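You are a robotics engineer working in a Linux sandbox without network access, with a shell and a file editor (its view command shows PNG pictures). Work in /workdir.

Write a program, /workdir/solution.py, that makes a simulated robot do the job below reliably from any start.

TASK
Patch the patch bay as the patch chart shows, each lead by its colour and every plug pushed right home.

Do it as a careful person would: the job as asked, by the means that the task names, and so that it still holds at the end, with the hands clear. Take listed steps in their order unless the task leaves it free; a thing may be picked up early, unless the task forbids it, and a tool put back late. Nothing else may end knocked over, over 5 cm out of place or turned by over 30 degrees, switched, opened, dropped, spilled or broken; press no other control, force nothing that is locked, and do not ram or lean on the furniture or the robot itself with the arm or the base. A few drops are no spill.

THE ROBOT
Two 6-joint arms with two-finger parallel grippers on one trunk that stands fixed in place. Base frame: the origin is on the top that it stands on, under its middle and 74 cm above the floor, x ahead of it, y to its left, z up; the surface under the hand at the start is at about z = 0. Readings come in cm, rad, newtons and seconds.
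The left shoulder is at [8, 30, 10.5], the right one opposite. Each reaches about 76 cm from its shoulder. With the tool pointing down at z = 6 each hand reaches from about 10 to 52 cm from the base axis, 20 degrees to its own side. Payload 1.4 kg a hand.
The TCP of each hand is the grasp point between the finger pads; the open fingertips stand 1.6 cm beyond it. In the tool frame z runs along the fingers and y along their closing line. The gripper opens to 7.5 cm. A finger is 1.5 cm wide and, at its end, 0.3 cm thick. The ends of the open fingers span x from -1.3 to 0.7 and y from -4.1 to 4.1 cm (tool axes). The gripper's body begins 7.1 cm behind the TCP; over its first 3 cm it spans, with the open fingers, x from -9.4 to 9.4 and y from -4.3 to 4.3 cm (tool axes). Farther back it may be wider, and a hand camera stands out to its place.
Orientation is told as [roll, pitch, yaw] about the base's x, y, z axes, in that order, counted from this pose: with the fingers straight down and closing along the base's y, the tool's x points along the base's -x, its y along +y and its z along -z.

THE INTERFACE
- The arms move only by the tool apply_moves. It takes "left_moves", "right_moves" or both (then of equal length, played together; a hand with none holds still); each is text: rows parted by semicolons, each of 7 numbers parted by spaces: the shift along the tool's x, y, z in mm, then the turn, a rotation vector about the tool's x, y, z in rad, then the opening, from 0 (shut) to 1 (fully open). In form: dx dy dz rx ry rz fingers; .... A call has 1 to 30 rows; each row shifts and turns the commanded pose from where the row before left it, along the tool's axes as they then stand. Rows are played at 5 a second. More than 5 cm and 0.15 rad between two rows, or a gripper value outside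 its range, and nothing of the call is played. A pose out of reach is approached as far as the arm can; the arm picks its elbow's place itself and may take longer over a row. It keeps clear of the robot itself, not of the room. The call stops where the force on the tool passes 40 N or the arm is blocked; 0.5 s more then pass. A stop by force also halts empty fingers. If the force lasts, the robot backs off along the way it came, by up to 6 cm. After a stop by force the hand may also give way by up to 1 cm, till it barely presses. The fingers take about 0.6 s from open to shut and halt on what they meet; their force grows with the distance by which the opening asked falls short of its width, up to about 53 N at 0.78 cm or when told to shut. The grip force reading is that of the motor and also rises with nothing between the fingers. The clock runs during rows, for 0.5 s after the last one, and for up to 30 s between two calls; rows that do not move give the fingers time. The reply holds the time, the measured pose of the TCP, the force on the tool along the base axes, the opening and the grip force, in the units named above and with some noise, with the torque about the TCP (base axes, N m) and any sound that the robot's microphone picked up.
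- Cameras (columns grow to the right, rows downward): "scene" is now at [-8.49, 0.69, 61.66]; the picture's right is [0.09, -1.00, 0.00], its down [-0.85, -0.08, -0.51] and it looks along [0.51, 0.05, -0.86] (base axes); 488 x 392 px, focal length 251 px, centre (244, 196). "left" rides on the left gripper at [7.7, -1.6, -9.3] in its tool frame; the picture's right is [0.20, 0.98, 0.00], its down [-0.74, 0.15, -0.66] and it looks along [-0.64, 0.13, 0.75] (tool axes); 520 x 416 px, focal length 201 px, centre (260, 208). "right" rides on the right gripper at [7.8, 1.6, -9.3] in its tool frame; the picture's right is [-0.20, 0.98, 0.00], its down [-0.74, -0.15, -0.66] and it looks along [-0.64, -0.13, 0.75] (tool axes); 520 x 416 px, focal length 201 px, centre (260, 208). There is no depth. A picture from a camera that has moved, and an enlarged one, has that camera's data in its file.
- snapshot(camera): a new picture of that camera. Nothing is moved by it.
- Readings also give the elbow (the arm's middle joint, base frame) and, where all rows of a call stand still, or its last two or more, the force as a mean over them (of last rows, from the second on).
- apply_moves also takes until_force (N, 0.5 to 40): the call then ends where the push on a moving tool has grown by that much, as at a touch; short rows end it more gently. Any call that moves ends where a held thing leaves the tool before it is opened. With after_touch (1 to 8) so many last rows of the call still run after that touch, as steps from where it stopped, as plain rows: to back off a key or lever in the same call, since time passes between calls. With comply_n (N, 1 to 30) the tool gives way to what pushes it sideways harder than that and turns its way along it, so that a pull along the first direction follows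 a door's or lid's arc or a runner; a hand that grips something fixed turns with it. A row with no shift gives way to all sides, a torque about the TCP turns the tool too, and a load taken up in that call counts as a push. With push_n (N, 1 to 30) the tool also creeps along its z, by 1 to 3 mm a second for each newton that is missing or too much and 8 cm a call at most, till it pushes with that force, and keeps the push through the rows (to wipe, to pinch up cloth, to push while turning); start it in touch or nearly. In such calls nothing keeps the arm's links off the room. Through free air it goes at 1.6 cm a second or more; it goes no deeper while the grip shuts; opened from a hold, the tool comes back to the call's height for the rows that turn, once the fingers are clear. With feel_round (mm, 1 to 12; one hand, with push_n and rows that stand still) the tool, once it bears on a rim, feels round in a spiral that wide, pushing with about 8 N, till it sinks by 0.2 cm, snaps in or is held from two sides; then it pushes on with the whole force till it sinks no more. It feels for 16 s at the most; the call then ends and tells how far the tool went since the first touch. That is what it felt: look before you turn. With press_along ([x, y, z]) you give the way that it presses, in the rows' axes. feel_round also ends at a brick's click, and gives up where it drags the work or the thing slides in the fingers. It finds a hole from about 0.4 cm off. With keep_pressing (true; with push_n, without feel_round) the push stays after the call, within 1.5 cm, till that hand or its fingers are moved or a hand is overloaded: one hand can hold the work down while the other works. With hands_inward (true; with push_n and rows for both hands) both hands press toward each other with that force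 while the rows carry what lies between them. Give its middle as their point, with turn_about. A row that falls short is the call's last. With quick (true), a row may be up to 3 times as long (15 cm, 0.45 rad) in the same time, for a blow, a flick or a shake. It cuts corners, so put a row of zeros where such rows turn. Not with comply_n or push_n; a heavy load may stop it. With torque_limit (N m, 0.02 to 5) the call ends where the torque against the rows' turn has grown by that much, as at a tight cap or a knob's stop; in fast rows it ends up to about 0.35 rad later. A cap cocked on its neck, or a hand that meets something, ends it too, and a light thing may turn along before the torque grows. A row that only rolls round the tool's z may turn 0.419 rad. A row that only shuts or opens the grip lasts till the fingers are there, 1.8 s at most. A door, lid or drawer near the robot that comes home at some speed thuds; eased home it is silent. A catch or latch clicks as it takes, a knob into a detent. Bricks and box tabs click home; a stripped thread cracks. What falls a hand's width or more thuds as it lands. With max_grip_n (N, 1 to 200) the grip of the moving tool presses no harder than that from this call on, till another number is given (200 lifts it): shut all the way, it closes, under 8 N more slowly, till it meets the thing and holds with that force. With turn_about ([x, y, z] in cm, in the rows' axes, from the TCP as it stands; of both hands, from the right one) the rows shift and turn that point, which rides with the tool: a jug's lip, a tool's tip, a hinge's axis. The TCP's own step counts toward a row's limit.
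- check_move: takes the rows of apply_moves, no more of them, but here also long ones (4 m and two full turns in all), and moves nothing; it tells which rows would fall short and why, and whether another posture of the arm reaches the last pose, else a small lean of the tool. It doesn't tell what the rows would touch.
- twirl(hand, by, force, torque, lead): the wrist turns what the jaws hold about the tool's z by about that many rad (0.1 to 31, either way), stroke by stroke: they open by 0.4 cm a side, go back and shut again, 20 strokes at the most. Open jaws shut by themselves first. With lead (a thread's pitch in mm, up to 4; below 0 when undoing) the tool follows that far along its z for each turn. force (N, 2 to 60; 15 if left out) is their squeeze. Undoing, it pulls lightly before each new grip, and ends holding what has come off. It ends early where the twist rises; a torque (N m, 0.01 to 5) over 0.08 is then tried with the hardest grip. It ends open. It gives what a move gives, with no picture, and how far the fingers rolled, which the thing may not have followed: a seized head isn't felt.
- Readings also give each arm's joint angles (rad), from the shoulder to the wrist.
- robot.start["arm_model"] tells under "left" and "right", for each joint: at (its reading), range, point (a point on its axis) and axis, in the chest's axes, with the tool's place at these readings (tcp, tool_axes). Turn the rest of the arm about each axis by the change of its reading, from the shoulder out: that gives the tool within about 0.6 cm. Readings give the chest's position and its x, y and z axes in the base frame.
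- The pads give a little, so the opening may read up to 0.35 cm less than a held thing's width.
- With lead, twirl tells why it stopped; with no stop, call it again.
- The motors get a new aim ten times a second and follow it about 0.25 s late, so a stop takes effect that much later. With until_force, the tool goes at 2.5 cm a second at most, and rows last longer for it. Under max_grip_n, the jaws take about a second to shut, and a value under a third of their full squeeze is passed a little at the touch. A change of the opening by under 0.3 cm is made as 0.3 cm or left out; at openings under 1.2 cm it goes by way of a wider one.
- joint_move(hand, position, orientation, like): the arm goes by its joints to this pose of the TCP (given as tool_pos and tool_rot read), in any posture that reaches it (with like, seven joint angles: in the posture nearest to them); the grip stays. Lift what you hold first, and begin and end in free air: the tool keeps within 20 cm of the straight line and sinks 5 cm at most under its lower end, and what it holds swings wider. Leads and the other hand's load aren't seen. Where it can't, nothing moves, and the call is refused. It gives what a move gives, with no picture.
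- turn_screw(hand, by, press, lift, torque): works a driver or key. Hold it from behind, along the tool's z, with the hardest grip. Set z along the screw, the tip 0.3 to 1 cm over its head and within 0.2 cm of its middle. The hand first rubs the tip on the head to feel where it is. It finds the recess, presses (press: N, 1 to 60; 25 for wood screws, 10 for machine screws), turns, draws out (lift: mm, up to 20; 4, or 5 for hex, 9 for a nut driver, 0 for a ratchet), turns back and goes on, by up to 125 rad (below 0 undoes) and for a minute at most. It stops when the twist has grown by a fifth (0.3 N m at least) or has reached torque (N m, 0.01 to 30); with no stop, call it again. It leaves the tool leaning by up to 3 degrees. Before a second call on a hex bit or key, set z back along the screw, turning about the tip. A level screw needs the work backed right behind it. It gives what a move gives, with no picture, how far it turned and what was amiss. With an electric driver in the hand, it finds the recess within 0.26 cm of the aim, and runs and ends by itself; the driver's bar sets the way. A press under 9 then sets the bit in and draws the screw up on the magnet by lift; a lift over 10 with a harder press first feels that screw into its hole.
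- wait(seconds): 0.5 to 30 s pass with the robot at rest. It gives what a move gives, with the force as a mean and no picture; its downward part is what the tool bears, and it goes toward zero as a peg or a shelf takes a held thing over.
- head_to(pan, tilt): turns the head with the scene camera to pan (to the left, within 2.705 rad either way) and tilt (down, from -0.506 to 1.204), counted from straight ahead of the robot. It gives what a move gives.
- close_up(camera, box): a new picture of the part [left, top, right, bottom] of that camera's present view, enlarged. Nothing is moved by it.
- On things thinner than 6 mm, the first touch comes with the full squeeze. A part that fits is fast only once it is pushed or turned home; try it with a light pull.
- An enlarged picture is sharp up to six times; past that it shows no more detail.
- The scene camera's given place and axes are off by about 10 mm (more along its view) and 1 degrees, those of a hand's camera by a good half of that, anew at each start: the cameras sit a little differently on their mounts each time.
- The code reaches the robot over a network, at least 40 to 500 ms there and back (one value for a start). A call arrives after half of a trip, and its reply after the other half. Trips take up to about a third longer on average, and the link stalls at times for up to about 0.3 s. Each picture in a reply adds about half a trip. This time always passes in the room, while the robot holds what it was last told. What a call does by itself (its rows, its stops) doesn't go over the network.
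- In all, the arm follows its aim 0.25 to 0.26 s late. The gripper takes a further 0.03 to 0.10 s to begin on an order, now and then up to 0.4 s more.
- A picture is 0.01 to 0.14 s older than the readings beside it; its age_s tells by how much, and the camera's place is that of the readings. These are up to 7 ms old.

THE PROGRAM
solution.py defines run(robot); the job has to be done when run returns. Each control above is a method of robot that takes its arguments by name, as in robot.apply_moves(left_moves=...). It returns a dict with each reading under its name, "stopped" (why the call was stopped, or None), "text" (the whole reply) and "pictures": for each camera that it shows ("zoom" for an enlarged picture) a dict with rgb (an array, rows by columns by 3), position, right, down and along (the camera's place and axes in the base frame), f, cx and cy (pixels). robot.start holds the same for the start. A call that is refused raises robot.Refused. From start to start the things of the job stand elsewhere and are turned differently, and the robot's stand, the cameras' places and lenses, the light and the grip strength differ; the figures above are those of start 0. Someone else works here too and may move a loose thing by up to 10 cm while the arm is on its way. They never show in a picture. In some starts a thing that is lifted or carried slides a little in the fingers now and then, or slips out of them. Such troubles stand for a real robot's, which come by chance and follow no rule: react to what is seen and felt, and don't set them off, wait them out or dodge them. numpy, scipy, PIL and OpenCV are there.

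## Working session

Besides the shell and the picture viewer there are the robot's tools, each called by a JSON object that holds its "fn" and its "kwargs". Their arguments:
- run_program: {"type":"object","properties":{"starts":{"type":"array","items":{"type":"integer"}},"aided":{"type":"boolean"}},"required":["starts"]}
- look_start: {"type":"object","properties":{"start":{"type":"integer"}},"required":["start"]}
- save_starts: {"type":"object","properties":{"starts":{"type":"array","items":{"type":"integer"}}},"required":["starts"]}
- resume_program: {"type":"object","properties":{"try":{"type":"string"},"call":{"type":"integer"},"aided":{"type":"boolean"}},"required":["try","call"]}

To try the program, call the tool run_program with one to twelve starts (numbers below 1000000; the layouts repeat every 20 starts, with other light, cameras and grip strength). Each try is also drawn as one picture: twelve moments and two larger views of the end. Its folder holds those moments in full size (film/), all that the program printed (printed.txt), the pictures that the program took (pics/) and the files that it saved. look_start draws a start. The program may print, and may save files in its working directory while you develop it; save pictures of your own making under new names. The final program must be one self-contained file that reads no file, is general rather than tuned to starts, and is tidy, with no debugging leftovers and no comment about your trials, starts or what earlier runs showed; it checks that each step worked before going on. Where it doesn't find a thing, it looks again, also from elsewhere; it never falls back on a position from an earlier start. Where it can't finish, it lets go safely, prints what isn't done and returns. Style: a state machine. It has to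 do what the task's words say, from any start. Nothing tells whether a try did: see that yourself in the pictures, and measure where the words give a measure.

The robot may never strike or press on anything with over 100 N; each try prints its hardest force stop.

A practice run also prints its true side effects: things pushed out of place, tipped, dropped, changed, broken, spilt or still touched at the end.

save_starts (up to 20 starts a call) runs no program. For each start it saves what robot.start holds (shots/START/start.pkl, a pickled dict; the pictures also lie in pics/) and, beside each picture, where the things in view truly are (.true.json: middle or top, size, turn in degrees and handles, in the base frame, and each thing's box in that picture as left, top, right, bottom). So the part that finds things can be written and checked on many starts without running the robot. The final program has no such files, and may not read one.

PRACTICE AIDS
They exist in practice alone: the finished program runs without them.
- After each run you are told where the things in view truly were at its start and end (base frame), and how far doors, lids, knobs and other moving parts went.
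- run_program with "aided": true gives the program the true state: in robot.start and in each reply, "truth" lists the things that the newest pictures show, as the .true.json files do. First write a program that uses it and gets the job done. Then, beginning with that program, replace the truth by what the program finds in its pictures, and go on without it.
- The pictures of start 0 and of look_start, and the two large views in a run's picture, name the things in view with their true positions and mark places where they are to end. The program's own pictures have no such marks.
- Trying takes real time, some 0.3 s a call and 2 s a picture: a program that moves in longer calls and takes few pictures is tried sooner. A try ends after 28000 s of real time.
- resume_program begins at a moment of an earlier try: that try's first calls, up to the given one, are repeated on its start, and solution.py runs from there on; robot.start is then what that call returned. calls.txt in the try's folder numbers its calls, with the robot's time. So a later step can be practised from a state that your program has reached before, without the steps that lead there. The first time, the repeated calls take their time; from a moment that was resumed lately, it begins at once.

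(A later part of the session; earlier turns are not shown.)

```bash
cd /workdir && cat src/k_job.py | head -520
```

```text
# ---------------------------------------------------------------- the job

PUSHES = (14, 18, 22, 24)              # newtons, one for each round of rocking
LOOKOUTS = ((40, 25, -75), (20, 14, -10), (26, 30, 0))      # x, y and bearing from which the left hand looks round
PIN_WIDTH, BARREL_WIDTH = (0.3, 0.8), (1.0, 1.55)           # what the fingers read when they hold these
TRIES = 14                             # setbacks that one lead may cost
STRIKES = 5                            # setbacks in a row before the hands lay their plugs down


class State(enum.Enum):
    SET_UP = enum.auto()
    SURVEY = enum.auto()
    SEARCH = enum.auto()
    APPROACH = enum.auto()
    PICK = enum.auto()
    FREE = enum.auto()
    SHIFT = enum.auto()
    OFFER = enum.auto()
    TAKE = enum.auto()
    DRAW = enum.auto()
    AIM = enum.auto()
    ENTER = enum.auto()
    PRESS = enum.auto()
    REGRIP = enum.auto()
    PULL = enum.auto()
    RELEASE = enum.auto()
    REVISIT = enum.auto()
    RECOVER = enum.auto()
    DONE = enum.auto()


class Patcher:
    """The state machine. Each state is a method that returns the next one."""

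    def __init__(self, robot):
        self.link = Link(robot)
        self.arms = {arm.side: arm for arm in (Arm(self.link, 'left'), Arm(self.link, 'right'))}
        self.giver, self.taker = self.arms.values()
        self.room = Room(self.arms)
        self.head = self.chart = self.print_ = None
        self.setbacks = Counter()      # by colour
        self.strikes = 0
        self.sides = {}                # the side from which a lead was last picked up, by colour
        self.catches = {}              # where a lead is caught under the bay, by colour
        self.fumbles = Counter()       # tries at the loose plug of a lead that is half patched, by colour
        self.proud = {}                # jacks whose plug isn't known to be home, and how often it was revisited
        self.pinched = set()           # jacks where something has kept a plug from going home
        # The lead in hand: its colour, the plug to pick and how, and where the rest of it lies.
        self.colour = self.plug = self.by_pin = self.grasp = self.bias = self.end = None
        # The plug being plugged in: its jack, the hand's bearing, and how deep it is in at least.
        self.jack = self.held = self.target = self.yaw = self.least = self.regripped = None

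    def run(self):
        state = State.SET_UP
        while state is not State.DONE:
            note('=====', state.name, self.colour, self.jack, self.link.readings['clock'])  #DBG
            try:
                state = getattr(self, state.name.lower())()
            except (Setback, self.link.robot.Refused) as trouble:
                print(f'{state.name}: {trouble}')
                note('SETBACK', state.name, trouble)  #DBG
                self.setbacks[self.colour] += 1
                self.strikes += STRIKES if isinstance(trouble, BadHold) else 1
                self.room.vary(self.setbacks[self.colour])
                state = State.RECOVER
        self.report()

    def report(self):
        if self.chart is None:
            print('Not done: the bay and its chart were not made out, so nothing is patched.')
            return
        left = [f'{colour} in {("back", "front")[row]} jack {column + 1}'
                for colour in self.chart for row, column in self.open_jacks(colour)]
        left += [f'the plug in {("back", "front")[row]} jack {column + 1} pushed home' for row, column in self.proud]
        print('Not done: ' + ', '.join(left) if left else 'All leads are patched.')

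    # -- what is known

    def open_jacks(self, colour):
        return [jack for jack in enumerate(self.chart[colour]) if jack not in self.room.seated]

    def plugged_jack(self, colour):
        return next((jack for jack, other in self.room.seated.items() if other == colour), None)

    def tether(self, arm):
        """The rear of the present lead's other plug, if that is plugged in or in the other hand."""
        other, jack = self.arms[-arm.side], self.plugged_jack(self.colour)
        if other.load is not None:
            return rear(placed(other.load, other.pose))
        return None if jack is None else self.room.mouth(jack) + 2 * BARREL_HALF * UP

    def leash(self, arm):
        """The point that holds the present lead, and how far from it the hand may lay its plug."""
        if self.colour in self.catches:
            return self.catches[self.colour], flat_distance(self.catches[self.colour], arm.pose.p) - 1
        return (arm.pose.p, np.inf) if self.tether(arm) is None else (self.tether(arm), TETHER - 4)

    def pickers(self, colour):
        """The sides that may pick a lead up: those whose other hand reaches its jacks well."""
        merits = {side: min(plugging_way(self.room, self.arms[-side], jack)[0] for jack in self.open_jacks(colour))
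                  for side in self.arms}
        return [side for side in merits if merits[side] > max(merits.values()) - 2.5]

    def depth(self):
        """How deep the pin is in its jack, by the last look."""
        return max(self.target.depth(self.held.plug), self.least)

    def onward(self):
        """The state that follows from what the hands hold."""
        if self.taker.load is None:
            return State.SURVEY if self.giver.load is None else State.OFFER
        unheld = self.giver.load is None and self.plugged_jack(self.colour) is None
        return State.DRAW if unheld and self.setbacks[self.colour] < TRIES - 3 else State.AIM

    def check_grip(self, arm, width):
        if not width[0] < arm.gap < width[1]:
            arm.load = None
            raise Setback(f"the {arm.hand} hand hasn't got the {self.colour} plug: its fingers are {arm.gap} cm apart")

    # -- moving about

    def is_parked(self, arm):
        return np.linalg.norm(arm.pose.p - parked(arm.side).p) < 3

    def travel(self, arm, goal, then=()):
        """Takes a hand to a pose by the best way that the robot allows."""
        first = steps(arm.pose, ready(arm.side), 3.0, 0.13) if self.is_parked(arm) else []
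        way = route(self.room, arm, first[-1] if first else arm.pose, goal, allowed=lambda way: arm.reaches(first + way))
        arm.follow([*first, *way, *then])

    def carry(self, goal):
        """Takes the taker to a pose at the bay. The giver comes along if it holds the lead's other plug."""
        if self.giver.load is None:
            self.travel(self.taker, goal)
            return
        self.check_grip(self.giver, PIN_WIDTH)
        wait = waiting_pose(self.room, self.giver, [goal, self.target.pose(self.held.plug, self.yaw, -2.0)])
        note('wait', wait.p, wait.R[:, 2])  #DBG
        self.link.follow(in_step({arm: route(self.room, arm, arm.pose, pose, alone=True)
                                  for arm, pose in ((self.giver, wait), (self.taker, goal))}))

    def park(self, arm):
        if not self.is_parked(arm):
            self.travel(arm, ready(arm.side), steps(ready(arm.side), parked(arm.side), 3.0, 0.13))

    def back_off(self, arm, shift):
        """A short straight move, as far as it doesn't take the arm's links into anything."""
        def space(pose):
            return self.room.space(Figure(arm.side, pose, arm.gap).body)

        least, way = min(space(arm.pose) - 0.2, 0.5), steps(arm.pose, eased(arm.side, shifted(arm.pose, shift)), 2.0, 0.12)
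        arm.follow(list(itertools.takewhile(lambda pose: space(pose) > least, way)) or [arm.pose])

    def lay_down(self, arm):
        """Puts the hand's plug on the table where it can be picked up again."""
        lay = resting_pose(self.room, arm.side, arm.pose, arm.load, self.pickers(self.colour), *self.leash(arm))
        if lay is None:
            raise Setback('there is no free place for the plug')
        self.travel(arm, shifted(lay, 2.5 * UP))
        arm.glide(lay, 1.0)
        arm.grip(BARREL_GAP)
        arm.load = None
        self.back_off(arm, 4 * UP)

    # -- finding out what to do next

    def set_up(self):
        """Clears the view, then reads the bay and the chart."""
        for arm in self.arms.values():
            self.park(arm)
            for lean in (-0.3, -0.3, None):
                if calibrate(arm) or lean is None:
                    break
                arm.glide(Pose(arm.pose.p, arm.pose.R @ turn([0, -lean, 0])))
        self.head = Head(self.link, HEAD_TILT - 0.08 * self.setbacks[None])
        panel, view = self.head.find_bay(blank_print(), JACK_PATCHES)
        self.print_ = top_view(view, view.grey, panel, PRINT_HALF, PRINT_SCALE)[0]
        self.room.bay = self.head.set_level(panel)
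        self.room.edges = [table_edge(self.head.lens, side) for side in (1, -1)]
        self.chart, self.room.board = self.head.read_chart()
        print('Chart (back jack, front jack):', {colour: (a + 1, b + 1) for colour, (a, b) in self.chart.items()})
        note('edges', self.room.edges, 'board', self.room.board.p, self.room.board.R[:, 0])  #DBG
        return State.SURVEY

    def survey(self):
        """Checks the bay, finds the loose plugs and chooses the next one."""
        self.colour, self.strikes = None, 0
        for arm in self.arms.values():
            self.park(arm)
        self.check_bay()
        wanted = [colour for colour in self.chart if self.open_jacks(colour) and self.setbacks[colour] < TRIES]
        for self.jack, visits in self.proud.items():
            if visits < (1 if wanted else 4):
                self.colour = self.room.seated[self.jack]
                self.set_giver(-max(self.arms, key=lambda side: plugging_way(self.room, self.arms[side], self.jack)[0]))
                return State.REVISIT
        if not wanted:
            return State.DONE
        self.room.vary(0)
        self.find_loose()
        self.find_catches()
        begun = [colour for colour in wanted if self.plugged_jack(colour) is not None]
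        if self.choose(begun or wanted):
            return State.APPROACH
        self.colour = min(begun or wanted, key=lambda colour: self.setbacks[colour])
        if not begun:
            return State.SEARCH
        # The loose plug is out of reach or sight: its lead is unplugged to draw it into the open.
        self.jack, self.fumbles[self.colour] = self.plugged_jack(self.colour), 0
        self.proud.pop(self.jack, None)
        self.set_giver(self.sides[self.colour])
        self.setbacks[self.colour] += 1
        return State.REVISIT

    def set_giver(self, side):
        self.giver, self.taker = self.arms[side], self.arms[-side]

    def check_bay(self):
        """Finds the bay again, and takes a jack that shows empty off the list of those done."""
        panel, view = self.head.find_bay(self.print_, JACK_PATCHES + LABEL_PATCHES, self.room.bay)
        self.room.bay = level_pose(panel)
        mark(view, 'bay', panel=panel, whole=True)  #DBG
        for jack in list(self.room.seated):
            patch = (*JACKS[jack][:2], 1.0, 1.0)
            worths = match_patches(view, self.print_, [patch], panel, 0.25)[2]
            if worths.max(initial=0) > 0.85:
                print(f'The {self.room.seated.pop(jack)} plug has come out of its jack.')
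                note('NOTE came out', jack)  #DBG
                self.proud.pop(jack, None)

    def find_loose(self):
        """Lists the plugs that the head sees lying about."""
        views = [self.head.look(np.array([[x, y * side, 0] for x in (8, 50) for y in (-4, 50)])) for side in (1, -1)]
        self.room.loose = []
        for colour in filter(self.open_jacks, self.chart):
            plugs = best_apart([plug for view in views for plug in lying_plugs(view, self.room, colour)])
            self.room.loose += [(colour, plug) for plug in plugs if self.may_be(colour, plug)][:len(self.open_jacks(colour))]
        for view in views: mark(view, 'survey', [p for _, p in self.room.loose], whole=True)  #DBG
        note('loose', [(c[0], p.centre.round(1).tolist(), round(bearing(p.axis)), round(p.score, 2)) for c, p in self.room.loose])  #DBG

    def may_be(self, colour, plug):
        """Whether a plug that seems to lie there can be the loose one of its lead."""
        if colour == self.colour and self.taker.load is not None:
            return flat_distance(plug.centre, self.taker.pose.p) < CABLE
        jack = self.plugged_jack(colour)
        return jack is None or flat_distance(plug.centre, self.room.mouth(jack)) < CABLE

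    def find_catches(self):
        """Notes which of the leads that lie as they were found run under the bay."""
        for colour in set(self.chart) - set(self.sides):
            found = [self.room.catch(plug) for other, plug in self.room.loose if other == colour]
            place, length = max(found, key=lambda catch: catch[1], default=(None, 0))
            self.catches.pop(colour, None)
            if length > 0:
                self.catches[colour] = place
        note('catches', self.catches)  #DBG

    def choose(self, wanted):
        """Settles on a loose plug and a hand for it: caught leads first, then near ones."""
        choices = []
        for colour in wanted:
            caught, begun, pickers = colour in self.catches, self.plugged_jack(colour) is not None, self.pickers(colour)
            plugs = [plug for other, plug in self.room.loose if other == colour and self.fumbles[colour] < 2]
            self.room.vary(self.setbacks[colour])
            for k, (plug, by_pin) in enumerate(itertools.product(plugs, {begun, not caught})):
                grasp = best_grasp(self.room, plug, pickers if by_pin else self.arms, by_pin)
                if grasp is None:
                    continue
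                end = next((other.centre for other in plugs if other is not plug), plug.centre)
                cost = grasp.cost + 0.7 * self.setbacks[colour] + 12 * max(0.6 - plug.score, 0) + 4 * self.room.whims[-1 - k]
                if caught:
                    cost += 0.3 * flat_distance(plug.centre, self.catches[colour]) - 12
                else:
                    # The lead's bend turns with the plug, and its other end should not come round toward the bay.
                    swings_back = grasp.side * (end - plug.centre) @ np.cross(plug.axis, UP) > 0
                    cost += 5 * (not by_pin) + 2 * swings_back - 3 * (colour in self.sides) + 0.08 * abs(plug.centre + end)[1]
                choices.append((cost, colour, plug, by_pin, grasp.side, end))
        if choices:
            _, self.colour, self.plug, self.by_pin, side, self.end = min(choices, key=lambda choice: choice[0])
            self.set_giver(side)
            self.room.vary(self.setbacks[self.colour])
            self.fumbles[self.colour] += self.plugged_jack(self.colour) is not None
        return bool(choices)

    def search(self):
        """Looks for a plug with the hands' cameras, which also see behind the bay and under the leads."""
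        for arm in self.arms.values():
            for x, y, yaw in LOOKOUTS:
                self.travel(arm, eased(arm.side, Pose(np.array([x, y * arm.side, 15.0]), tool_axes(yaw * arm.side, 0))))
                view = arm.look().placed(arm.pose)
                self.room.loose = [(colour, plug) for colour, plug in self.room.loose if colour != self.colour]
                self.room.loose += [(self.colour, plug) for plug in lying_plugs(view, self.room, self.colour)[:2]]
                mark(view, 'search', [p for _, p in self.room.loose])  #DBG
                if self.choose([self.colour]):
                    self.park(self.taker)
                    return State.APPROACH
            self.park(arm)
        raise Setback(f'no {self.colour} plug is in view and within reach')

    # -- picking up

    def plan_grasp(self):
        """The grasp in the hand's own readings, which are off from the room by `bias`."""
        plug = self.plug._replace(centre=self.plug.centre - self.bias)
        for self.by_pin in (True, False) if self.by_pin and self.tether(self.giver) is None else (self.by_pin,):
            self.grasp = best_grasp(self.room, plug, [self.giver.side], self.by_pin, 0.0)
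            if self.grasp is not None:
                note('grasp', self.by_pin, round(self.grasp.cost, 1), self.giver.hand, self.grasp.pose.p, self.grasp.pose.R[:, 2], self.grasp.gap, 'bias', self.bias)  #DBG
                return shifted(self.grasp.pose, self.bias)
        raise Setback(f'the {self.colour} plug lies where the {self.giver.hand} hand cannot take it')

    def adopt_plug(self, seen):
        """Takes the hand's sight of the chosen plug for the last one; a small difference is put down to the readings."""
        bias = (self.bias + seen.centre - self.plug.centre) * [1, 1, 0]
        self.bias = bias if np.linalg.norm(bias) < 2.2 else np.zeros(3)
        self.room.loose = [(colour, plug) for colour, plug in self.room.loose if plug is not self.plug]
        self.plug = seen

    def approach(self):
        """Brings the hand over the plug, and follows the plug if it has been moved."""
        arm = self.giver
        arm.opening, self.bias = LOOKING_GAP / STROKE, np.zeros(3)
        for _ in range(3):
            pose = self.plan_grasp()
            hovers = [eased(arm.side, shifted(pose, pose.R @ [x, 0, z])) for x, z in ((-3.5, -7), (0, -7), (2, -7), (0, -11))]
            self.travel(arm, max(hovers, key=lambda hover: min(self.room.clearance(arm.side, hover, LOOKING_GAP), 1.5)))
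            view, expected = arm.look().placed(arm.pose), self.plug
            found = [plug for plug in lying_plugs(view, self.room, self.colour, expected.centre, 13) if self.may_be(self.colour, plug)]
            mark(view, 'hover', found, whole=True, colour=self.colour, guess=expected)  #DBG
            note('hover', [((p.centre - expected.centre).round(1).tolist(), round(bearing(p.axis)), round(p.score, 2)) for p in found])  #DBG
            if not any(flat_distance(plug.centre, expected.centre) < 3 for plug in found):
                found += filter(None, [sight_lying(arm, self.colour, expected)])
            if not found:
                break
            seen = max(found, key=lambda plug: plug.score - 0.1 * min(flat_distance(plug.centre, expected.centre), 4))
            stayed = flat_distance(seen.centre, expected.centre) < 3 and abs(seen.axis @ expected.axis) > 0.85
            self.adopt_plug(seen._replace(axis=np.sign(seen.axis @ expected.axis) * seen.axis) if stayed else seen)
            if stayed:
                return State.PICK
        raise Setback(f"the {self.colour} plug isn't where it was seen")

    def line_up(self):
        """Holds the hand just over the plug till a close look agrees with where it is; gives the grasp."""
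        arm, pose = self.giver, self.plan_grasp()
        for _ in range(3):
            above = shifted(pose, -2.5 * pose.R[:, 2])
            if self.room.clearance(arm.side, shifted(above, -self.bias), LOOKING_GAP) < 0:
                arm.opening = self.grasp.gap / STROKE
            if np.linalg.norm(rotvec(arm.pose.R.T @ pose.R)) > 0.6:
                self.travel(arm, eased(arm.side, shifted(above, 2 * UP)))
            arm.glide(above, 2.0)
            seen = sight_lying(arm, self.colour, self.plug)
            if seen is None:
                raise Setback(f"the {self.colour} plug isn't under the hand")
            self.adopt_plug(seen)
            pose = self.plan_grasp()
            if np.linalg.norm(pose.p - 2.5 * pose.R[:, 2] - arm.pose.p) < 1.8 and np.linalg.norm(rotvec(arm.pose.R.T @ pose.R)) < 0.3:
                break
        return pose

    def pinch(self, pose, inward):
        """Comes down to a grasp and shuts the fingers, `inward` cm farther from the plug's tip."""
        arm, ahead = self.giver, heading(bearing(self.plug.axis))
        arm.opening, goal = self.grasp.gap / STROKE, shifted(pose, -inward * ahead)
        near = shifted(goal, 1.8 * (UP if self.by_pin else -pose.R[:, 2]))
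        arm.follow(steps(arm.pose, near, 0.6, 0.06) + steps(near, shifted(goal, -0.3 * UP), 0.6, 0.06), free=False)
        arm.grip(0)
        for _ in range(2):
            if self.by_pin and PIN_WIDTH[1] <= arm.gap < BARREL_WIDTH[1]:
                # The fingers' slanted edges have met the barrel.
                arm.grip(self.grasp.gap)
                goal = shifted(goal, 0.55 * ahead)
                arm.follow([shifted(goal, 0.6 * UP), shifted(goal, 0.6 * UP), goal, shifted(goal, -0.3 * UP)], free=False)
                arm.grip(0)

    def pick(self):
        """Takes the plug by its pin, or by its barrel if it first has to be freed or laid elsewhere."""
        arm = self.giver
        for miss in range(2):
            if miss:
                arm.grip(LOOKING_GAP)
            pose = self.line_up()
            self.pinch(pose, self.by_pin * (0.5 * miss + 0.4 * (self.plug.axis[2] < -0.15)))
            if arm.gap > PIN_WIDTH[0]:
                break
        width = PIN_WIDTH if self.by_pin else BARREL_WIDTH
        self.check_grip(arm, width)
        arm.load, self.sides[self.colour] = within(self.plug, pose), arm.side
        self.back_off(arm, 2.2 * UP - 0.5 * pose.R[:, 2])
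        self.check_grip(arm, width)
        if self.by_pin:
            self.strikes = 0
            return self.onward()
        return State.FREE if self.colour in self.catches else State.SHIFT

    def free(self):
        """Draws the lead out from under the bay. It is free once it follows the hand without holding it back."""
        arm = self.giver
        path = way_out(self.room, arm.side, arm.pose, arm.load, self.catches[self.colour])
        arm.follow(path, free=False)
        held_back = np.linalg.norm(arm.pose.p - path[-1].p)
        note('free', self.catches[self.colour], path[0].p, path[-1].p, held_back)  #DBG
        arm.relax()
        self.check_grip(arm, BARREL_WIDTH)
        if held_back < 2 and np.linalg.norm(arm.pose.p - self.catches[self.colour]) > CABLE - 5:
            del self.catches[self.colour]
        return State.SHIFT

    def shift(self):
        """Lays the giver's plug where its pin can be taken."""
        self.lay_down(self.giver)
        self.setbacks[self.colour] += 0.5
        return State.SURVEY

    # -- handing over

    def offer(self):
        """Trails the lead to the front, from under any other, and stands its plug up between the hands."""
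        arm, tether = self.giver, self.tether(self.giver)
        self.check_grip(arm, PIN_WIDTH)
        if not self.is_parked(self.taker):
            self.travel(self.taker, ready(self.taker.side))
        way = meeting(self.room, arm.side, arm.load, self.end if tether is None else tether, tether is not None)
        note('meeting', way.give.p, way.yaw)  #DBG
        x, y, z = arm.pose.p
        front = eased(arm.side, Pose(np.array([min(x, way.give.p[0]), np.clip(y, -20, 20), z]), arm.pose.R))
        if (tether is None and flat_distance(front.p, arm.pose.p) > 3 and leeway(joints_for(arm.side, front)) > 0.04
                and self.room.clearance(arm.side, front, arm.gap, arm.load) > 1):
            self.travel(arm, front)
        self.travel(arm, way.give)
        self.check_grip(arm, PIN_WIDTH)
        if np.linalg.norm(arm.pose.p - way.give.p) > 2 and tether is None:
            self.catches[self.colour] = self.room.catch(self.plug)[0]
            return State.SHIFT
        self.yaw, self.end = way.yaw, way.give.p
        return State.TAKE

    def close_in(self, offered, yaw):
        """Shuts the taker's fingers round the offered barrel. Gives the plug in its axes, or None after backing off."""
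        taker, plug, planned = self.taker, offered, barrel_hold(offered, yaw)
        # Wide fingers pass a cable that leans aside, but would take in one that hangs down again.
        taker.opening, gap = WIDE_GAP / STROKE, LOOKING_GAP if self.plugged_jack(self.colour) is None else WIDE_GAP - 1
        self.travel(taker, stand_off(planned, 5))
        for look, distance in enumerate((2.2, 0, 0, 0, 0)):
            plug = sight_offered(taker, self.colour, plug._replace(axis=unit(plug.axis + offered.axis)), 1.0 if look else 2.8)
            if plug is None:
                break
            taker.opening = gap / STROKE
            seen = within(plug, taker.pose)
            note('offer', *seen[:2])  #DBG
            if np.all(np.abs(seen.centre - HOLD) < np.array([0.35, 0.3, 0.3]) + 0.1 * max(look - 2, 0)):
                taker.grip(0)
                if BARREL_WIDTH[0] < taker.gap < BARREL_WIDTH[1]:
                    return seen._replace(centre=seen.centre * [1, 0, 1], axis=unit(seen.axis * [1, 0, 1]))
                note('NOTE gap', taker.gap)  #DBG
                taker.grip(gap)
                break
            x, _, z = within(plug, planned).axis
            hold = barrel_hold(plug, yaw, np.clip(np.degrees(np.arctan2(x, z)), HOLD_ANGLE - 5, HOLD_ANGLE + 6))
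            taker.glide(stand_off(hold, distance), 1.0)
        taker.glide(stand_off(planned, 5), 1.5)
        return None

    def take(self):
        """The taker takes the plug by its barrel, and the giver makes room."""
        giver, taker = self.giver, self.taker
        for swing in (0, -15, 15):
            self.check_grip(giver, PIN_WIDTH)
            seen = self.close_in(placed(giver.load, giver.pose), self.yaw + swing * giver.side)
            if seen is not None:
                break
        else:
            raise Setback(f"the {taker.hand} hand doesn't get round the {self.colour} plug")
        giver.grip(LETTING_GAP)
        giver.load, taker.load, self.strikes = None, seen, 0
        self.held = Held(taker, self.colour, seen)
        giver.glide(backed_off(giver.pose), 2.0)
        self.park(giver)
        self.held.measure()
        return self.onward()

    def draw(self):
        """Lifts the lead till it hangs free and lays it out straight, so that the giver can pick its second plug."""
        arm = self.taker
        self.check_grip(arm, BARREL_WIDTH)
        if self.room.from_bay(arm.pose.p * [1, 1, 0] + UP) < 2:
            self.back_off(arm, UP * max(HANG_Z - 8 - arm.pose.p[2], 1))
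        (hang, low, end), likely = drawing_way(self.room, arm, [plug for colour, plug in self.room.loose if colour != self.colour])
        note('draw', hang.p, round(bearing(hang.R[:, 2])), end.p, round(bearing(-end.R[:, 0])), end.R[:, 2], 'likely', likely.centre)  #DBG
        arm.follow(sweep(arm.side, arm.pose, hang, 1.2) + [hang] * 12)
        mark(self.head.look(np.array([[x, y, z] for x, z in ((8, 0), (30, 30)) for y in (-25, 25)])), 'hang')  #DBG
        arm.follow(sweep(arm.side, hang, low, 1.5) + sweep(arm.side, low, end, 1.5))
        self.check_grip(arm, BARREL_WIDTH)
        self.find_loose()
        self.plug = max([plug for colour, plug in self.room.loose if colour == self.colour], default=likely,
                        key=lambda plug: plug.score - 0.02 * flat_distance(plug.centre, likely.centre))
        note('drawn', self.plug.centre - likely.centre, round(bearing(self.plug.axis) - bearing(likely.axis)))  #DBG
        self.end, self.by_pin = end.p, True
        return State.APPROACH

    # -- plugging in

    def find_jack(self):
        """Finds the panel from a little way off, then takes the hand over the jack."""
        held, target, arm = self.held, self.target, self.taker
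        for back in (7, 10, 4, 13):
            self.yaw = plugging_way(self.room, arm, self.jack, held.plug)[1]
            if leeway(joints_for(arm.side, target.pose(held.plug, self.yaw, -PIN_LENGTH))) < 0:
                raise BadHold(f"the {arm.hand} hand doesn't reach the jack")
            aside = -back * heading(self.yaw) @ target.panel.R.T
            self.carry(eased(arm.side, target.pose(held.plug, self.yaw, 4.5, aside)))
            if arm.load is not None:
                held.measure()
                arm.load = held.plug
            expected = target.mouth
            if not target.search():
                continue
            self.room.bay = level_pose(target.panel)
            if flat_distance(target.mouth, expected) < 4:
                self.carry(target.pose(held.plug, self.yaw, 2.6))
```

```bash
cd /workdir && sed -n 520,710p src/k_job.py
```

```text
                self.carry(target.pose(held.plug, self.yaw, 2.6))
                return
        raise Setback("the hand's camera doesn't find the panel")

    def aim(self):
        """Brings the plug's tip square over a jack: first the one on the taker's side, which twists the lead less."""
        self.jack = max(self.open_jacks(self.colour), key=lambda jack: self.taker.side * JACKS[jack][1])
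        self.target = Target(self.taker, self.room, self.print_, self.jack)
        self.find_jack()
        self.held.measure()
        if not self.held.views:
            raise Setback(f"the {self.colour} plug isn't to be seen in the fingers")
        return State.ENTER

    def come_down(self):
        """Lowers the tip to just over the jack, setting it right on the way."""
        held, target, arm = self.held, self.target, self.taker
        for _ in range(5):
            if not target.look(held):
                self.find_jack()
                continue
            off = target.offset(held.tip)
            if not held.views:
                arm.glide(target.pose(held.plug, self.yaw, 2.0), 1.0)
                held.measure()
            elif np.linalg.norm(off[:2]) < 0.22 and off[2] < 1.1:
                return
            arm.follow(steps(arm.pose, target.pose(held.plug, self.yaw, 1.4), 0.8, 0.05)
                       + [target.pose(held.plug, self.yaw, height) for height in (1.0, 0.7)])

    def enter(self):
        """Sets the tip into the jack's mouth. After a miss it aims the other way, or sweeps any cable off the jack."""
        held, target, arm = self.held, self.target, self.taker
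        self.link.snapped, self.least, self.regripped, aside = False, 0.0, False, np.zeros(3)
        for attempt in range(6):
            self.come_down()
            way = [(0.45, 0.0), (0.3, 0.0)]
            if attempt % 3 == 2 or self.jack in self.pinched:
                side = 1.8 * heading(bearing(target.panel.R[:, 0]) + 45 + 90 * (attempt + int(self.setbacks[self.colour])))
                way = [(0.9, side), (0.3, side), *((0.1, k * side) for k in np.linspace(1, -1, 8)), (0.5, -0.4 * side), *way]
            way += [(height, 0.0) for height in (0, -0.3, -0.7, -1.1)]
            arm.follow([target.pose(held.plug, self.yaw, height, aside + shift) for height, shift in way], free=False)
            target.look(held)
            if self.depth() > 0.5 and np.linalg.norm(target.offset(held.root)[:2]) < 0.8:
                self.room.seated[self.jack], self.proud[self.jack], arm.load = self.colour, 0, None
                return State.PRESS
            aside = (aside - 0.6 * target.offset(held.tip)) * [1, 1, 0] + 0.04 * attempt * heading(137 * attempt)
            aside *= 0.33 / max(np.linalg.norm(aside), 0.33)
            self.back_off(arm, 2.5 * UP)
            held.measure()
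        raise Setback(f"the {self.colour} plug doesn't find its jack")

    def looks_home(self):
        return self.target.look(self.held) and self.held.seen and -0.07 < self.depth() - PIN_LENGTH < 0.15

    def press(self):
        """Rocks the plug about the jack's mouth under a growing push till it is home."""
        held, target, arm = self.held, self.target, self.taker
        tip = held.tip
        for push in PUSHES[:None if self.regripped else -1]:
            upright = target.pose(held.plug, self.yaw, -min(self.depth() + 1.2, PIN_LENGTH + 0.2))
            rocks = [np.radians(4) * heading(45 * k) for k in range(9)]
            path = [Pose(target.mouth + turn(w) @ (upright.p - target.mouth), turn(w) @ upright.R)
                    for w in (np.zeros(3), *rocks, np.zeros(3))]
            arm.follow(path, free=False, push=-push * UP)
            home = self.looks_home()
            # The hand has sunk as far as the plug, but for what the plug may have slid in the fingers.
            self.least = max(self.least, -target.offset(tip)[2] - 0.9)
            note('press', push, 'snap' * self.link.snapped, round(self.least, 2), round(self.depth(), 2))  #DBG
            if self.link.snapped or home and push > 20:
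                return State.RELEASE
            if push > PUSHES[0] and self.depth() < 1.4:
                return State.PULL
            if arm.gap < BARREL_WIDTH[0] or (held.tip - tip) @ held.plug.axis < -0.7:
                break
        return State.PULL if self.regripped else State.REGRIP

    def regrip(self):
        """Takes a new hold on the plug that stands in its jack, as it may have slid in the fingers."""
        held, target, arm = self.held, self.target, self.taker
        self.regripped = True
        arm.relax()
        arm.grip(LETTING_GAP)
        target.look(held)
        depth = np.clip(self.depth(), 0.8, PIN_LENGTH)
        arm.glide(target.pose(HELD, self.yaw, 0.2 - depth), 0.6)
        arm.grip(0)
        if arm.gap < 0.2:
            self.unseat()
        self.check_grip(arm, BARREL_WIDTH)
        held.plug, held.views = within(Plug(target.mouth + (TIP - depth) * UP, -UP, 1.0), target.hand), []
        target.look(held)
        return State.PRESS if self.jack in self.proud else State.PULL

    def unseat(self):
        del self.room.seated[self.jack]
        self.proud.pop(self.jack, None)

    def pull(self):
        """Draws the plug out of its jack: it doesn't go home, or its lead has to be laid anew."""
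        held, target, arm = self.held, self.target, self.taker
        stuck, out = self.jack in self.proud, target.pose(held.plug, self.yaw, 3.0)
        arm.relax()
        arm.follow(steps(arm.pose, out, 0.7, 0.05), free=False)
        arm.relax()
        self.proud.setdefault(self.jack, 0)
        self.check_grip(arm, BARREL_WIDTH)
        if arm.pose.p[2] < out.p[2] - 2.5:
            raise Setback(f"the {self.colour} plug doesn't come out")
        self.unseat()
        arm.load = held.plug
        if stuck:
            self.pinched.add(self.jack)
            raise Setback(f"the {self.colour} plug doesn't go home")
        return self.onward()

    def release(self):
        """Lets go of the plug and makes sure that it stands home."""
        arm = self.taker
        arm.relax()
        arm.grip(LETTING_GAP)
        if not self.link.snapped and not self.looks_home():
            if self.regripped:
                raise Setback(f"the {self.colour} plug doesn't stay home")
            return State.REGRIP
        note('released', round(self.depth(), 2))  #DBG
        del self.proud[self.jack]
        self.strikes = 0
        self.back_off(arm, arm.pose.R @ [0, 0, -3.0] + 4 * UP)
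        return self.onward()

    def revisit(self):
        """Comes down with open fingers round a plug that stands in its jack."""
        arm = self.taker
        arm.opening, self.link.snapped, self.least = LETTING_GAP / STROKE, False, PIN_LENGTH
        if self.jack in self.proud:
            self.proud[self.jack] += 1
            self.least = 1.5
        self.held, self.target = Held(arm, self.colour, HELD), Target(arm, self.room, self.print_, self.jack)
        self.find_jack()
        if not self.target.look():
            raise Setback("the hand's camera has lost the panel")
        arm.glide(self.target.pose(HELD, self.yaw, -2.0), 0.8)
        return State.REGRIP

    # -- after a setback

    def recover(self):
        """Goes on with the plugs that are still held. After too many setbacks they are laid on the table."""
        go_on = self.strikes < STRIKES and self.setbacks[self.colour] < TRIES
        widths = {self.giver: PIN_WIDTH, self.taker: BARREL_WIDTH}
        for arm in sorted(widths, key=lambda arm: arm.load is not None):
            self.attempt(arm.relax)
            if arm.load is not None and arm.gap > PIN_WIDTH[0]:
                if self.room.from_bay(placed(arm.load, arm.pose).centre) < TIP + 1:
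                    self.attempt(self.back_off, arm, 4.5 * UP)
                if go_on and widths[arm][0] < arm.gap < widths[arm][1]:
                    continue
                self.attempt(self.lay_down, arm)
            arm.load = None
            self.retire(arm)
        if self.setbacks[None] >= STRIKES:
            return State.DONE
        return State.SET_UP if self.chart is None else self.onward()

    def retire(self, arm):
        """Opens a hand and parks it, in whatever way works."""
        if self.is_parked(arm):
            return
        self.attempt(arm.grip, LETTING_GAP)
        outward = heading(bearing(arm.pose.p - SHOULDER * [1, arm.side, 1]))
        if not self.attempt(self.back_off, arm, arm.pose.R @ [0.5, 0, -5.0]):
            self.attempt(self.back_off, arm, 5 * outward + 2 * UP)
        if not self.attempt(self.park, arm):
            self.attempt(arm.swing_to, parked(arm.side))

    def attempt(self, action, *arguments):
        """Tells whether an action worked."""
        try:
            action(*arguments)
        except (Setback, self.link.robot.Refused) as trouble:
            print(f'RECOVER: {trouble}')
            note('NOTE recover', action.__name__, str(trouble)[:50])  #DBG
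            return False
        return True


def run(robot):
    Patcher(robot).run()
```

```bash
cd /workdir && cat src/h_eyes.py src/d_bay.py
```

```text
# ---------------------------------------------------------------- looking

HEAD_TILT = 0.95
DOTS_Z, BOARD_LEAN = 13.5, 0.45                     # the height of the chart's lower dots, and its board's lean in rad
ALL_ROUND = heading(np.arange(0, 360, 7.5))
HELD_AXES = heading(np.arange(10, 60, 7))[:, [1, 2, 0]]    # how a plug can lie between the pads
FINGER_TIP = np.array([0.45, 0.12, FINGER_END])     # the corner that the camera sees, beyond half the gap


def level_pose(pose):
    return Pose(np.array([*pose.p[:2], PANEL_Z]), about_z(bearing(pose.R[:, 0])))


def fan(axis, about, degrees):
    return turn(np.radians(degrees)[:, None] * about) @ axis


class Head:
    """The scene camera, set level by the bay's panel."""

    def __init__(self, link, tilt):
        self.link = link
        link.robot.head_to(pan=0.0, tilt=tilt)
        picture = link.picture('scene')
        self.tone = white_balance(picture)
        self.lens = View(picture, self.tone)
        self.shift, self.rotation = np.zeros(3), np.eye(3)

    def look(self, points=None, margin=0, pixels=None):
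        if points is not None:
            pixels = self.lens.project(points)
        box = None if pixels is None else zoom_box(self.lens, pixels, margin)
        return View(self.link.picture('scene', box), self.tone).move(self.shift, self.rotation)

    def look_at_bay(self, bay):
        corners = np.array([[x, y, 0] for x in (-9, 9) for y in (-16, 16)])
        return self.look(bay.p + corners @ bay.R.T)

    def find_bay(self, print_, patches, last=None):
        """The panel's pose and the view that shows it."""
        for anew in (last is None, True):
            if anew:
                poses = [Pose(np.array([32, 0, PANEL_Z]), about_z(a)) for a in range(-45, 46, 3)]
                last = search_panel(self.look(), print_, poses, 16)[0]
            view = self.look_at_bay(last)
            poses = [Pose(last.p, about_z(a) @ last.R) for a in (-3, 0, 3)]
            panel, worth = locate_panel(view, print_, poses, 6, (2, 0.03), patches)
            note('scene bay', panel.p, round(bearing(panel.R[:, 0]), 1), round(worth, 1))  #DBG
            if worth > 6:
                return panel, view
        raise Setback("the bay isn't in view")

    def set_level(self, panel):
        self.rotation = turn_onto(panel.R[:, 2], UP)
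        middle = self.lens.eye + self.rotation @ (panel.p - self.lens.eye)
        self.shift = UP * (PANEL_Z - middle[2])
        self.lens.move(self.shift, self.rotation)
        return level_pose(Pose(middle, self.rotation @ panel.R))

    def read_chart(self):
        """The chart, and the pose of its board, which leans back."""
        middle = chart_middle(self.lens)
        for half in (70, 95, 55):
            view = self.look(pixels=[middle + [15, 0]], margin=np.array([half, 1]))
            found = read_chart(view)
            if found:
                dots = view.on_plane(found[1][1], DOTS_Z * UP)
                return found[0], Pose(dots.mean(axis=0), about_z(bearing(dots[0] - dots[-1]) - 90) @ turn([0, BOARD_LEAN, 0]))
        raise Setback("the chart can't be read")


def lying_plugs(view, room, colour, near=None, reach=np.inf):
    """Plugs of a colour that lie on the table, in a view."""
    def hidden(points):
        """Whether the line of sight to these points passes through a hand that holds a plug, a plugged-in plug or the bay."""
        behind, sights = np.zeros(len(points), bool), unit(points - view.eye)
        for side, arm in room.arms.items():
            if arm.load is not None:
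                for ball in np.vstack([room.figure(side).body, plug_balls(placed(arm.load, arm.pose)) + [0, 0, 0, 1.2]]):
                    behind |= np.linalg.norm(np.cross(sights, ball[:3] - view.eye), axis=1) < 0.9 * ball[3]
        for z in (*np.arange(1.0, 11.1), PANEL_Z):
            on_way = points + (view.eye - points) * ((z - points[:, 2:]) / (view.eye[2] - points[:, 2:]))
            behind |= (z <= PANEL_Z) & (room.from_bay(on_way * [1, 1, 0] + UP) < -0.6)
            for jack, plugged in room.seated.items():
                if plugged == colour and z > PANEL_Z:
                    behind |= np.linalg.norm((on_way - room.mouth(jack))[:, :2], axis=1) < 1.4
        return behind

    def allowed(points):
        fits = (room.from_bay(points) > -0.05) & (points[:, 0] > 4) & (points[:, 0] < 54)
        return fits & (np.linalg.norm((points - middle)[:, :2], axis=1) < reach) & ~hidden(points)

    middle = np.array([*(room.bay.p if near is None else near)[:2], BARREL_RADIUS])
    return best_apart(find_plugs(view, colour, middle, UP, ALL_ROUND, allowed))


def best_apart(plugs):
    """The plugs by their score, without those that repeat a better one."""
    kept = []
    for plug in sorted(plugs, key=lambda plug: -plug.score):
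        if all(flat_distance(plug.centre, other.centre) > 1.3 for other in kept):
            kept.append(plug)
    return kept


def calibrate(arm):
    """Finds where the hand's camera really sits, by where it shows the fingertips at two openings."""
    views, tips = [], []
    for gap in (STROKE, 2.5):
        arm.grip(gap)
        views.append(arm.look([FINGER_TIP * [1, 0, 1]], 5.0))
        tips.append([FINGER_TIP * [1, y, 1] + [0, y * arm.gap / 2, 0] for y in (-1, 1)])
    down = unit(views[0].project(FINGER_TIP - [0.5, 0, 1]) - views[0].project(FINGER_TIP))
    seen = [(view, tip, pixel) for view, other, pair in zip(views, views[::-1], tips)
            for tip, pixel in zip(pair, finger_tips(view, other, down))]
    mark(views[1], 'fingers', points=[p for _, _, p in seen])  #DBG
    if len(seen) < 4:
        return False
    fit = least_squares(lambda x: np.concatenate([view.project(tip - x) - pixel for view, tip, pixel in seen]),
                        np.zeros(3), loss='soft_l1')
    note('mount', arm.hand, fit.x, fit.fun)  #DBG
    if np.abs(fit.fun).max() > 5 or np.linalg.norm(fit.x) > 2.5:
        return False
    arm.mount = arm.mount + fit.x
    return True


def rest_height(axes):
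    """How high the barrel's middle is when a plug with that axis rests on its barrel or on its tip."""
    return np.maximum(BARREL_RADIUS + BARREL_HALF * np.abs(axes[..., 2]), PIN_RADIUS - TIP * axes[..., 2])


def match_lying(view, colour, guess, reach):
    """The pose of a plug near a guess in a close view. Its cable may hold its rear up."""
    def unlikely(centres, axes):
        return 0.02 * (centres[:, 2] - rest_height(axes)) ** 2 + 0.05 * np.abs(axes[:, 2]) + 0.2 * np.maximum(axes[:, 2], 0)

    level = fan(heading(bearing(guess.axis)), UP, np.arange(-42, 43, 6))
    found = find_plugs(view, colour, guess.centre, UP, np.vstack([level, unit(level - 0.35 * UP), -level]),
                       lambda points: np.linalg.norm(points - guess.centre, axis=1) < reach, 0.15, 0.3)
    like, fits = view.likeness(colour), []
    for rough, slope, ahead, lift in itertools.product(found[:2], (0, 0.2, 0.5), (0, 0.5), (-0.3, 0.7)):
        axis = unit(heading(bearing(rough.axis)) - slope * UP)
        centre = view.on_plane(view.project(rough.centre + ahead * rough.axis), UP * (rest_height(axis) + lift))
        if rough.score > 0.6 * found[0].score:
            fits.append(match_plug(view, like, Plug(centre, axis, 0.0), unlikely))
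    best = max(fits, key=lambda plug: plug.score - 0.03 * flat_distance(plug.centre, guess.centre), default=None)
    note('lying', [round(p.score, 2) for p in fits], best and (best.centre, best.axis))  #DBG
    mark(view, 'lying', [best] if best else [], guess=guess, colour=colour)  #DBG
    if best is None or best.score < 0.4:
        return None
    return best._replace(centre=np.array([*best.centre[:2], rest_height(best.axis)]))


def sight_lying(arm, colour, guess):
    """A lying plug's pose from a hand's close look."""
    expected = within(guess, arm.pose)
    return match_lying(arm.look([expected.centre + 1.2 * expected.axis], 4.2).placed(arm.pose), colour, guess, 2.4)


def match_offered(view, colour, guess, reach):
    """The pose of an upright plug within `reach` of a guess, in a close view; None if none shows clearly."""
    def unlikely(centres, axes):
        """How the plug leans toward the camera is left for last, as it shows least."""
        return 0.04 * np.sum((centres - guess.centre) ** 2, axis=1) / reach ** 2 + 1 - axes @ guess.axis + 1.5 * ((axes - guess.axis) @ sight) ** 2

    like, sight = view.likeness(colour, upright=True), unit(guess.centre - view.eye)
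    aside = unit(np.cross(sight, guess.axis))
    grid = np.mgrid[-reach:reach:0.15, -reach:reach:0.3, -12:13:6].reshape(3, -1).T
    centres, axes = guess.centre + grid[:, :2] @ [aside, np.cross(aside, sight)], fan(guess.axis, sight, grid[:, 2])
    logs = cv2.GaussianBlur(view.logs, (0, 0), 0.09 * view.f / np.linalg.norm(guess.centre - view.eye))
    worths = contour_worths(view, like, logs, centres, axes, 0.18) - unlikely(centres, axes)
    starts, fits = [], []
    for k in np.argsort(-worths):
        if len(starts) < 4 and all(np.linalg.norm(centres[k] - other.centre) > 0.7 for other in starts):
            starts.append(Plug(centres[k], axes[k], 0.0))
    for start in starts:
        rough = match_plug(view, like, start, unlikely)
        fit = fit_plug(view, like, rough, (0.8, 0.03), (0.2, 0.12, 0.08))
        fits.append(fit._replace(score=0.7 * rough.score + 0.3 * fit.score))
    best = max(fits, key=lambda plug: plug.score)
    leans = fit_leans(view, like, best, fan(best.axis, aside, np.arange(-28, 29, 7)))
    plug = max(leans, key=lambda plug: plug.score - 0.2 * np.linalg.norm(plug.axis - guess.axis))
    note('sight', [round(p.score, 2) for p in fits], plug.centre - guess.centre, plug.axis, [round(100 * p.score) for p in leans])  #DBG
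    mark(view, 'offer', [plug], guess=guess, colour=colour, reach=reach)  #DBG
    return plug if best.score > 0.63 else None


def sight_offered(arm, colour, guess, reach):
    """The pose of the plug that the other hand holds up, from a hand's close look."""
    expected = within(guess, arm.pose)
    view = arm.look([expected.centre + 1.2 * expected.axis], reach + 3.0)
    return match_offered(view.placed(arm.pose), colour, guess, reach)


class Held:
    """The plug in the hand that plugs it in, in that tool's axes, as its camera shows it."""

    def __init__(self, arm, colour, plug):
        self.arm, self.colour, self.plug, self.views = arm, colour, plug, []
        self.seen = False      # whether the last look showed it

    @property
    def root(self):
        return self.plug.centre + BARREL_HALF * self.plug.axis

    @property
    def tip(self):
        return self.plug.centre + TIP * self.plug.axis

    def follow(self, view):
        """Finds the barrel's front again, which may have moved in the fingers."""
        like = view.likeness(self.colour, upright=True)
        guesses = [self.plug._replace(centre=self.plug.centre + d * self.plug.axis) for d in (0, -0.5, 0.5, -1.0, 1.0)]
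        fits = [fit_plug(view, like, guesses[0], (0.3, 0.03), (0.25, 0.12, 0.08), True)]
        if fits[0].score < 0.72:
            fits += [fit_plug(view, like, guess, (0.4, 0.08), held=True) for guess in guesses]
        fit = max(fits, key=lambda plug: plug.score)
        self.seen = fit.score > 0.4
        if not self.seen:
            mark(view, 'lost', [fit], guess=self.plug, colour=self.colour); note('follow lost', fit.score)  #DBG
            return
        shift = fit.centre + BARREL_HALF * fit.axis - self.root
        moved = np.linalg.norm(np.cross(shift, unit(self.root - view.eye))) > 0.08
        note('follow', round(fit.score, 2), shift, 'MOVED' * int(moved))  #DBG
        if moved:
            self.plug, self.views = fit, []

    def measure(self):
        """Looks closely at the plug while its tip is in free air. It may have swung between the pads."""
        if not 0.9 < self.arm.gap < 1.6:
            raise Setback(f'the {self.colour} plug has left the fingers')
        view = self.arm.look([self.root - self.plug.axis, self.root + PIN_LENGTH * HELD_AXES[-1]], 0.9)
        self.follow(view)
        if not self.seen:
            return
        self.views.append(view)
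        like = view.likeness(self.colour, upright=True)
        barrels = fit_leans(view, like, self.plug, HELD_AXES, True)
        least = max(barrel.score for barrel in barrels) - 0.17
        fits = [(barrel.score, aim_at_tip(self.views, barrel, 0.035)) for barrel in barrels if barrel.score > least]
        plug = max(fits, key=lambda fit: 1.5 * fit[0] + fit[1].score - 0.2 * np.linalg.norm(fit[1].axis - self.plug.axis))[1]
        self.plug = aim_at_tip(self.views, fit_plug(view, like, plug, (0.5, 0.003), (0.08,), True), 0.03)
        mark(view, 'held', [self.plug], colour=self.colour)  #DBG
        note('held', self.plug.centre, np.degrees([np.arctan2(*self.plug.axis[[0, 2]]), self.plug.axis[1]]), 'tip', self.tip, round(self.plug.score, 2), [round(100 * p.score) for p in barrels])  #DBG


class Target:
    """A jack as the plugging hand's camera shows it.

    The hand is turned a few degrees from its readings; `skew` is that turn, found by the level panel.
    """

    def __init__(self, arm, room, print_, jack):
        self.arm, self.room, self.print_, self.jack = arm, room, print_, jack
        self.panel, self.skew = room.bay, np.eye(3)

    @property
    def mouth(self):
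        return self.panel.p + self.panel.R @ JACKS[self.jack]

    @property
    def hand(self):
        pose = self.arm.pose
        return Pose(pose.p, self.skew @ pose.R)

    def offset(self, point):
        """Where a point of the tool is, from the jack's mouth."""
        return self.hand.p + self.hand.R @ point - self.mouth

    def depth(self, plug):
        """How deep a held plug is in the jack, by where the camera's line to the barrel's rim passes over it."""
        eye = self.offset(self.arm.lens.eye + self.arm.mount)
        rim = self.offset(plug.centre + BARREL_HALF * plug.axis) + BARREL_RADIUS * heading(bearing(eye))
        return PIN_LENGTH - eye[2] + (eye[2] - rim[2]) * (np.hypot(*eye[:2]) - BARREL_RADIUS) / flat_distance(rim, eye)

    def pose(self, plug, yaw, height, aside=0.0):
        """The pose to ask of the arm for the plug's tip to stand at that height over the jack."""
        pose = over_jack(self.panel, self.jack, plug, yaw, height)
        return Pose(pose.p + aside, self.skew.T @ pose.R)

    def adopt(self, panel, hand):
        upright = turn_onto(panel.R[:, 2], UP)
        self.skew = upright @ self.skew
        self.panel = Pose(hand.p + upright @ (panel.p - hand.p), upright @ panel.R)

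    def search(self):
        """Finds the panel in the whole picture, though the bay may have been moved. Tells whether it did."""
        hand = self.hand
        view = self.arm.look().placed(hand)
        found = []
        for reach, yaws in ((3, (-4, 0, 4)), (13, range(-20, 21, 5))):
            turns = [turn(np.radians(angles)) for angles in itertools.product((-4, 0, 4), (-4, 0, 4), yaws)]
            poses = [Pose(hand.p + Q @ (self.panel.p - hand.p), Q @ self.panel.R) for Q in turns]
            found.append(locate_panel(view, self.print_, poses, reach, (1.0, 0.06)))
            best = max(found, key=lambda fit: fit[1])[0]
            found += [fit_panel(view, self.print_, JACK_PATCHES + LABEL_PATCHES, shifted(best, y * best.R[:, 1]), (1, 0.03))
                      for y in (-8, -4, 4, 8)]
            found.sort(key=lambda fit: -fit[1])
            panel, worth = found[0]
            rival = max([w for other, w in found if np.linalg.norm(other.p - panel.p) > 2], default=0)
            note('search', reach, round(worth, 1), round(rival, 1), panel.p - self.panel.p, np.degrees(rotvec(panel.R @ self.panel.R.T)))  #DBG
            if worth > 4.5 and worth > rival + 0.8:
                mark(view, 'panel', panel=panel)  #DBG
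                self.adopt(panel, hand)
                return True
        mark(view, 'nopanel', panel=panel)  #DBG
        return False

    def look(self, held=None):
        """A look at the jack and a plug at it. Tells whether the panel is about where it was thought to be."""
        hand = self.hand
        inward = self.panel.p + self.panel.R @ (JACKS[self.jack] * [0, 0.7, 0])
        spots = (np.array([self.mouth, inward]) - hand.p) @ hand.R
        close = self.arm.look([*spots, HOLD + HELD.axis], 3.0)
        if held is not None:
            held.follow(close)
        patches = JACK_PATCHES + LABEL_PATCHES
        fits = [fit_panel(close.placed(hand), self.print_, patches, self.panel, (0.5, 0.015))]
        if fits[0][1] < 4:
            fits.append(fit_panel(self.arm.look().placed(hand), self.print_, patches, self.panel, (0.5, 0.015)))
        panel, worth = max(fits, key=lambda fit: fit[1])
        shift = np.linalg.norm(panel.p + panel.R @ JACKS[self.jack] - self.mouth)
        found = worth > 1.4 and shift < 0.3 * worth
        if found:
            self.adopt(panel, hand)
        mark(close.placed(self.hand), 'jack', [placed(held.plug, self.hand)] if held else [], self.panel, self.mouth, colour=held and held.colour)  #DBG
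        note('jack', found, round(worth, 1), round(shift, 2), *(('tip', self.offset(held.tip), 'root', self.offset(held.root)) if held else ()), 'skew', np.degrees(rotvec(self.skew)))  #DBG
        return found


# ---------------------------------------------------------------- the bay

PRINT_HALF, PRINT_SCALE = np.array([7.5, 14.5]), 16
# Patches of the panel that are matched one by one, as (x, y, half height, half width): jacks, then labels.
JACK_PATCHES = [(x, y, 1.0, 1.0) for x, y, _ in JACKS.reshape(-1, 3)]
LABEL_PATCHES = [(x + 2.0 * np.sign(x), y, 0.875, 1.875) for x, y, _ in JACKS.reshape(-1, 3)]


def plane_points(half, scale):
    """The points of a plane that the pixels of its top view show: rows run along -x, columns along -y."""
    x, y = (h - (np.arange(round(2 * h * scale)) + 0.5) / scale for h in half)
    return np.dstack([*np.meshgrid(x, y, indexing='ij'), np.zeros((len(x), len(y)))])


def top_view(view, image, pose, half, scale):
    """An image resampled on a plane, and where the picture covers it."""
    points = pose.p + plane_points(half, scale) @ pose.R.T
    return sample(image, view.project(points)), view.shows(points)


def blank_print():
    """A stand-in for the panel's print: a light plate with dark jacks."""
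    points = plane_points(PRINT_HALF, PRINT_SCALE)
    away = np.linalg.norm(points[:, :, None] - JACKS.reshape(-1, 3), axis=-1).min(axis=-1)
    outside = np.any(np.abs(points[..., :2]) > BAY_HALF - [0, 0.9], axis=-1)
    return cv2.GaussianBlur((-0.8 * (away < 0.62) - 1.0 * (away < 0.35) - 0.8 * outside).astype(np.float32), (0, 0), 1)


def detail(image, scale):
    """The marks of a top view, without its shading, at four pixels a cm."""
    marks = np.clip(image - cv2.GaussianBlur(image, (0, 0), 0.9 * scale), -0.5, 0.15)
    marks = cv2.GaussianBlur(marks, (0, 0), 0.2 * scale) - cv2.GaussianBlur(marks, (0, 0), 0.9 * scale)
    return cv2.resize(marks, None, fx=4 / scale, fy=4 / scale, interpolation=cv2.INTER_AREA)


def search_panel(view, print_, poses, reach):
    """Rough poses of the panel, best first: each given pose, shifted in its plane to where it fits."""
    wanted = detail(print_, PRINT_SCALE)
    found = []
    for pose in poses:
        flat, covered = top_view(view, view.grey, pose, PRINT_HALF + reach, 8)
        fit = cv2.matchTemplate(detail(flat, 8) * covered[::2, ::2], wanted, cv2.TM_CCORR)
        shift = reach - np.array(np.unravel_index(fit.argmax(), fit.shape)) / 4
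        found.append((fit.max(), Pose(pose.p + pose.R[:, :2] @ shift, pose.R)))
    return [pose for _, pose in sorted(found, key=lambda item: -item[0])]


def match_patches(view, print_, patches, pose, reach):
    """Points of the panel, the pixels that show them and how well they match."""
    flat, covered = top_view(view, view.grey, pose, PRINT_HALF + reach, PRINT_SCALE)
    slack = round(reach * PRINT_SCALE)
    points, seen, worths = [], [], []
    for x, y, *half in patches:
        top, left = np.round((PRINT_HALF - [x, y] - half) * PRINT_SCALE).astype(int)
        rows, columns = np.round(2 * np.array(half) * PRINT_SCALE).astype(int)
        window = np.s_[top:top + rows + 2 * slack, left:left + columns + 2 * slack]
        if covered[window].mean() < 0.85:
            continue
        fit = cv2.matchTemplate(flat[window], print_[top:top + rows, left:left + columns], cv2.TM_CCOEFF_NORMED)
        i, j = np.unravel_index(fit.argmax(), fit.shape)
        if fit[i, j] > 0.55 and 0 < min(i, j) and max(i, j) < 2 * slack:
            fine = [0.5 * (a - c) / (a - 2 * b + c - 1e-9) for a, b, c in (fit[i - 1:i + 2, j], fit[i, j - 1:j + 2])]
            points.append([x, y, 0])
            seen.append([*([x, y] + (slack - np.add((i, j), fine)) / PRINT_SCALE), 0])
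            worths.append(fit[i, j])
    seen = pose.p + np.reshape(seen, (-1, 3)) @ pose.R.T
    return np.reshape(points, (-1, 3)), view.project(seen), np.array(worths)


def fit_panel(view, print_, patches, guess, doubt):
    """The panel's pose and the summed worth of the patches that agree with it."""
    def pose(x):
        return Pose(guess.p + x[:3], turn(x[3:]) @ guess.R)

    def misses(x):
        return view.project(pose(x).p + points @ pose(x).R.T) - pixels

    def residuals(x):
        return np.r_[(2.5 * weights * np.arctan(misses(x) / noise)).ravel(), x / np.repeat(doubt, 3)]

    x = np.zeros(6)
    for reach in (1.25, 0.75, 0.375, 0.375):
        points, pixels, worths = match_patches(view, print_, patches, pose(x), reach)
        if len(points) < 2:
            return guess, 0.0
        weights = ramp(worths, 0.4, 0.85)[:, None]
        scale = view.f / np.linalg.norm(pose(x).p + points @ pose(x).R.T - view.eye, axis=1, keepdims=True)
        for noise in (0.5 * reach * scale, 0.16 * reach * scale):
            x = least_squares(residuals, x, x_scale=np.repeat([1, 0.05], 3), max_nfev=20).x
    agree = np.linalg.norm(misses(x) / scale, axis=1) < 0.08
    return pose(x), float(worths[agree].sum())


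def locate_panel(view, print_, poses, reach, doubt, patches=JACK_PATCHES + LABEL_PATCHES):
    fits = [fit_panel(view, print_, patches, guess, doubt) for guess in search_panel(view, print_, poses, reach)[:3]]
    return max(fits, key=lambda fit: fit[1])
```

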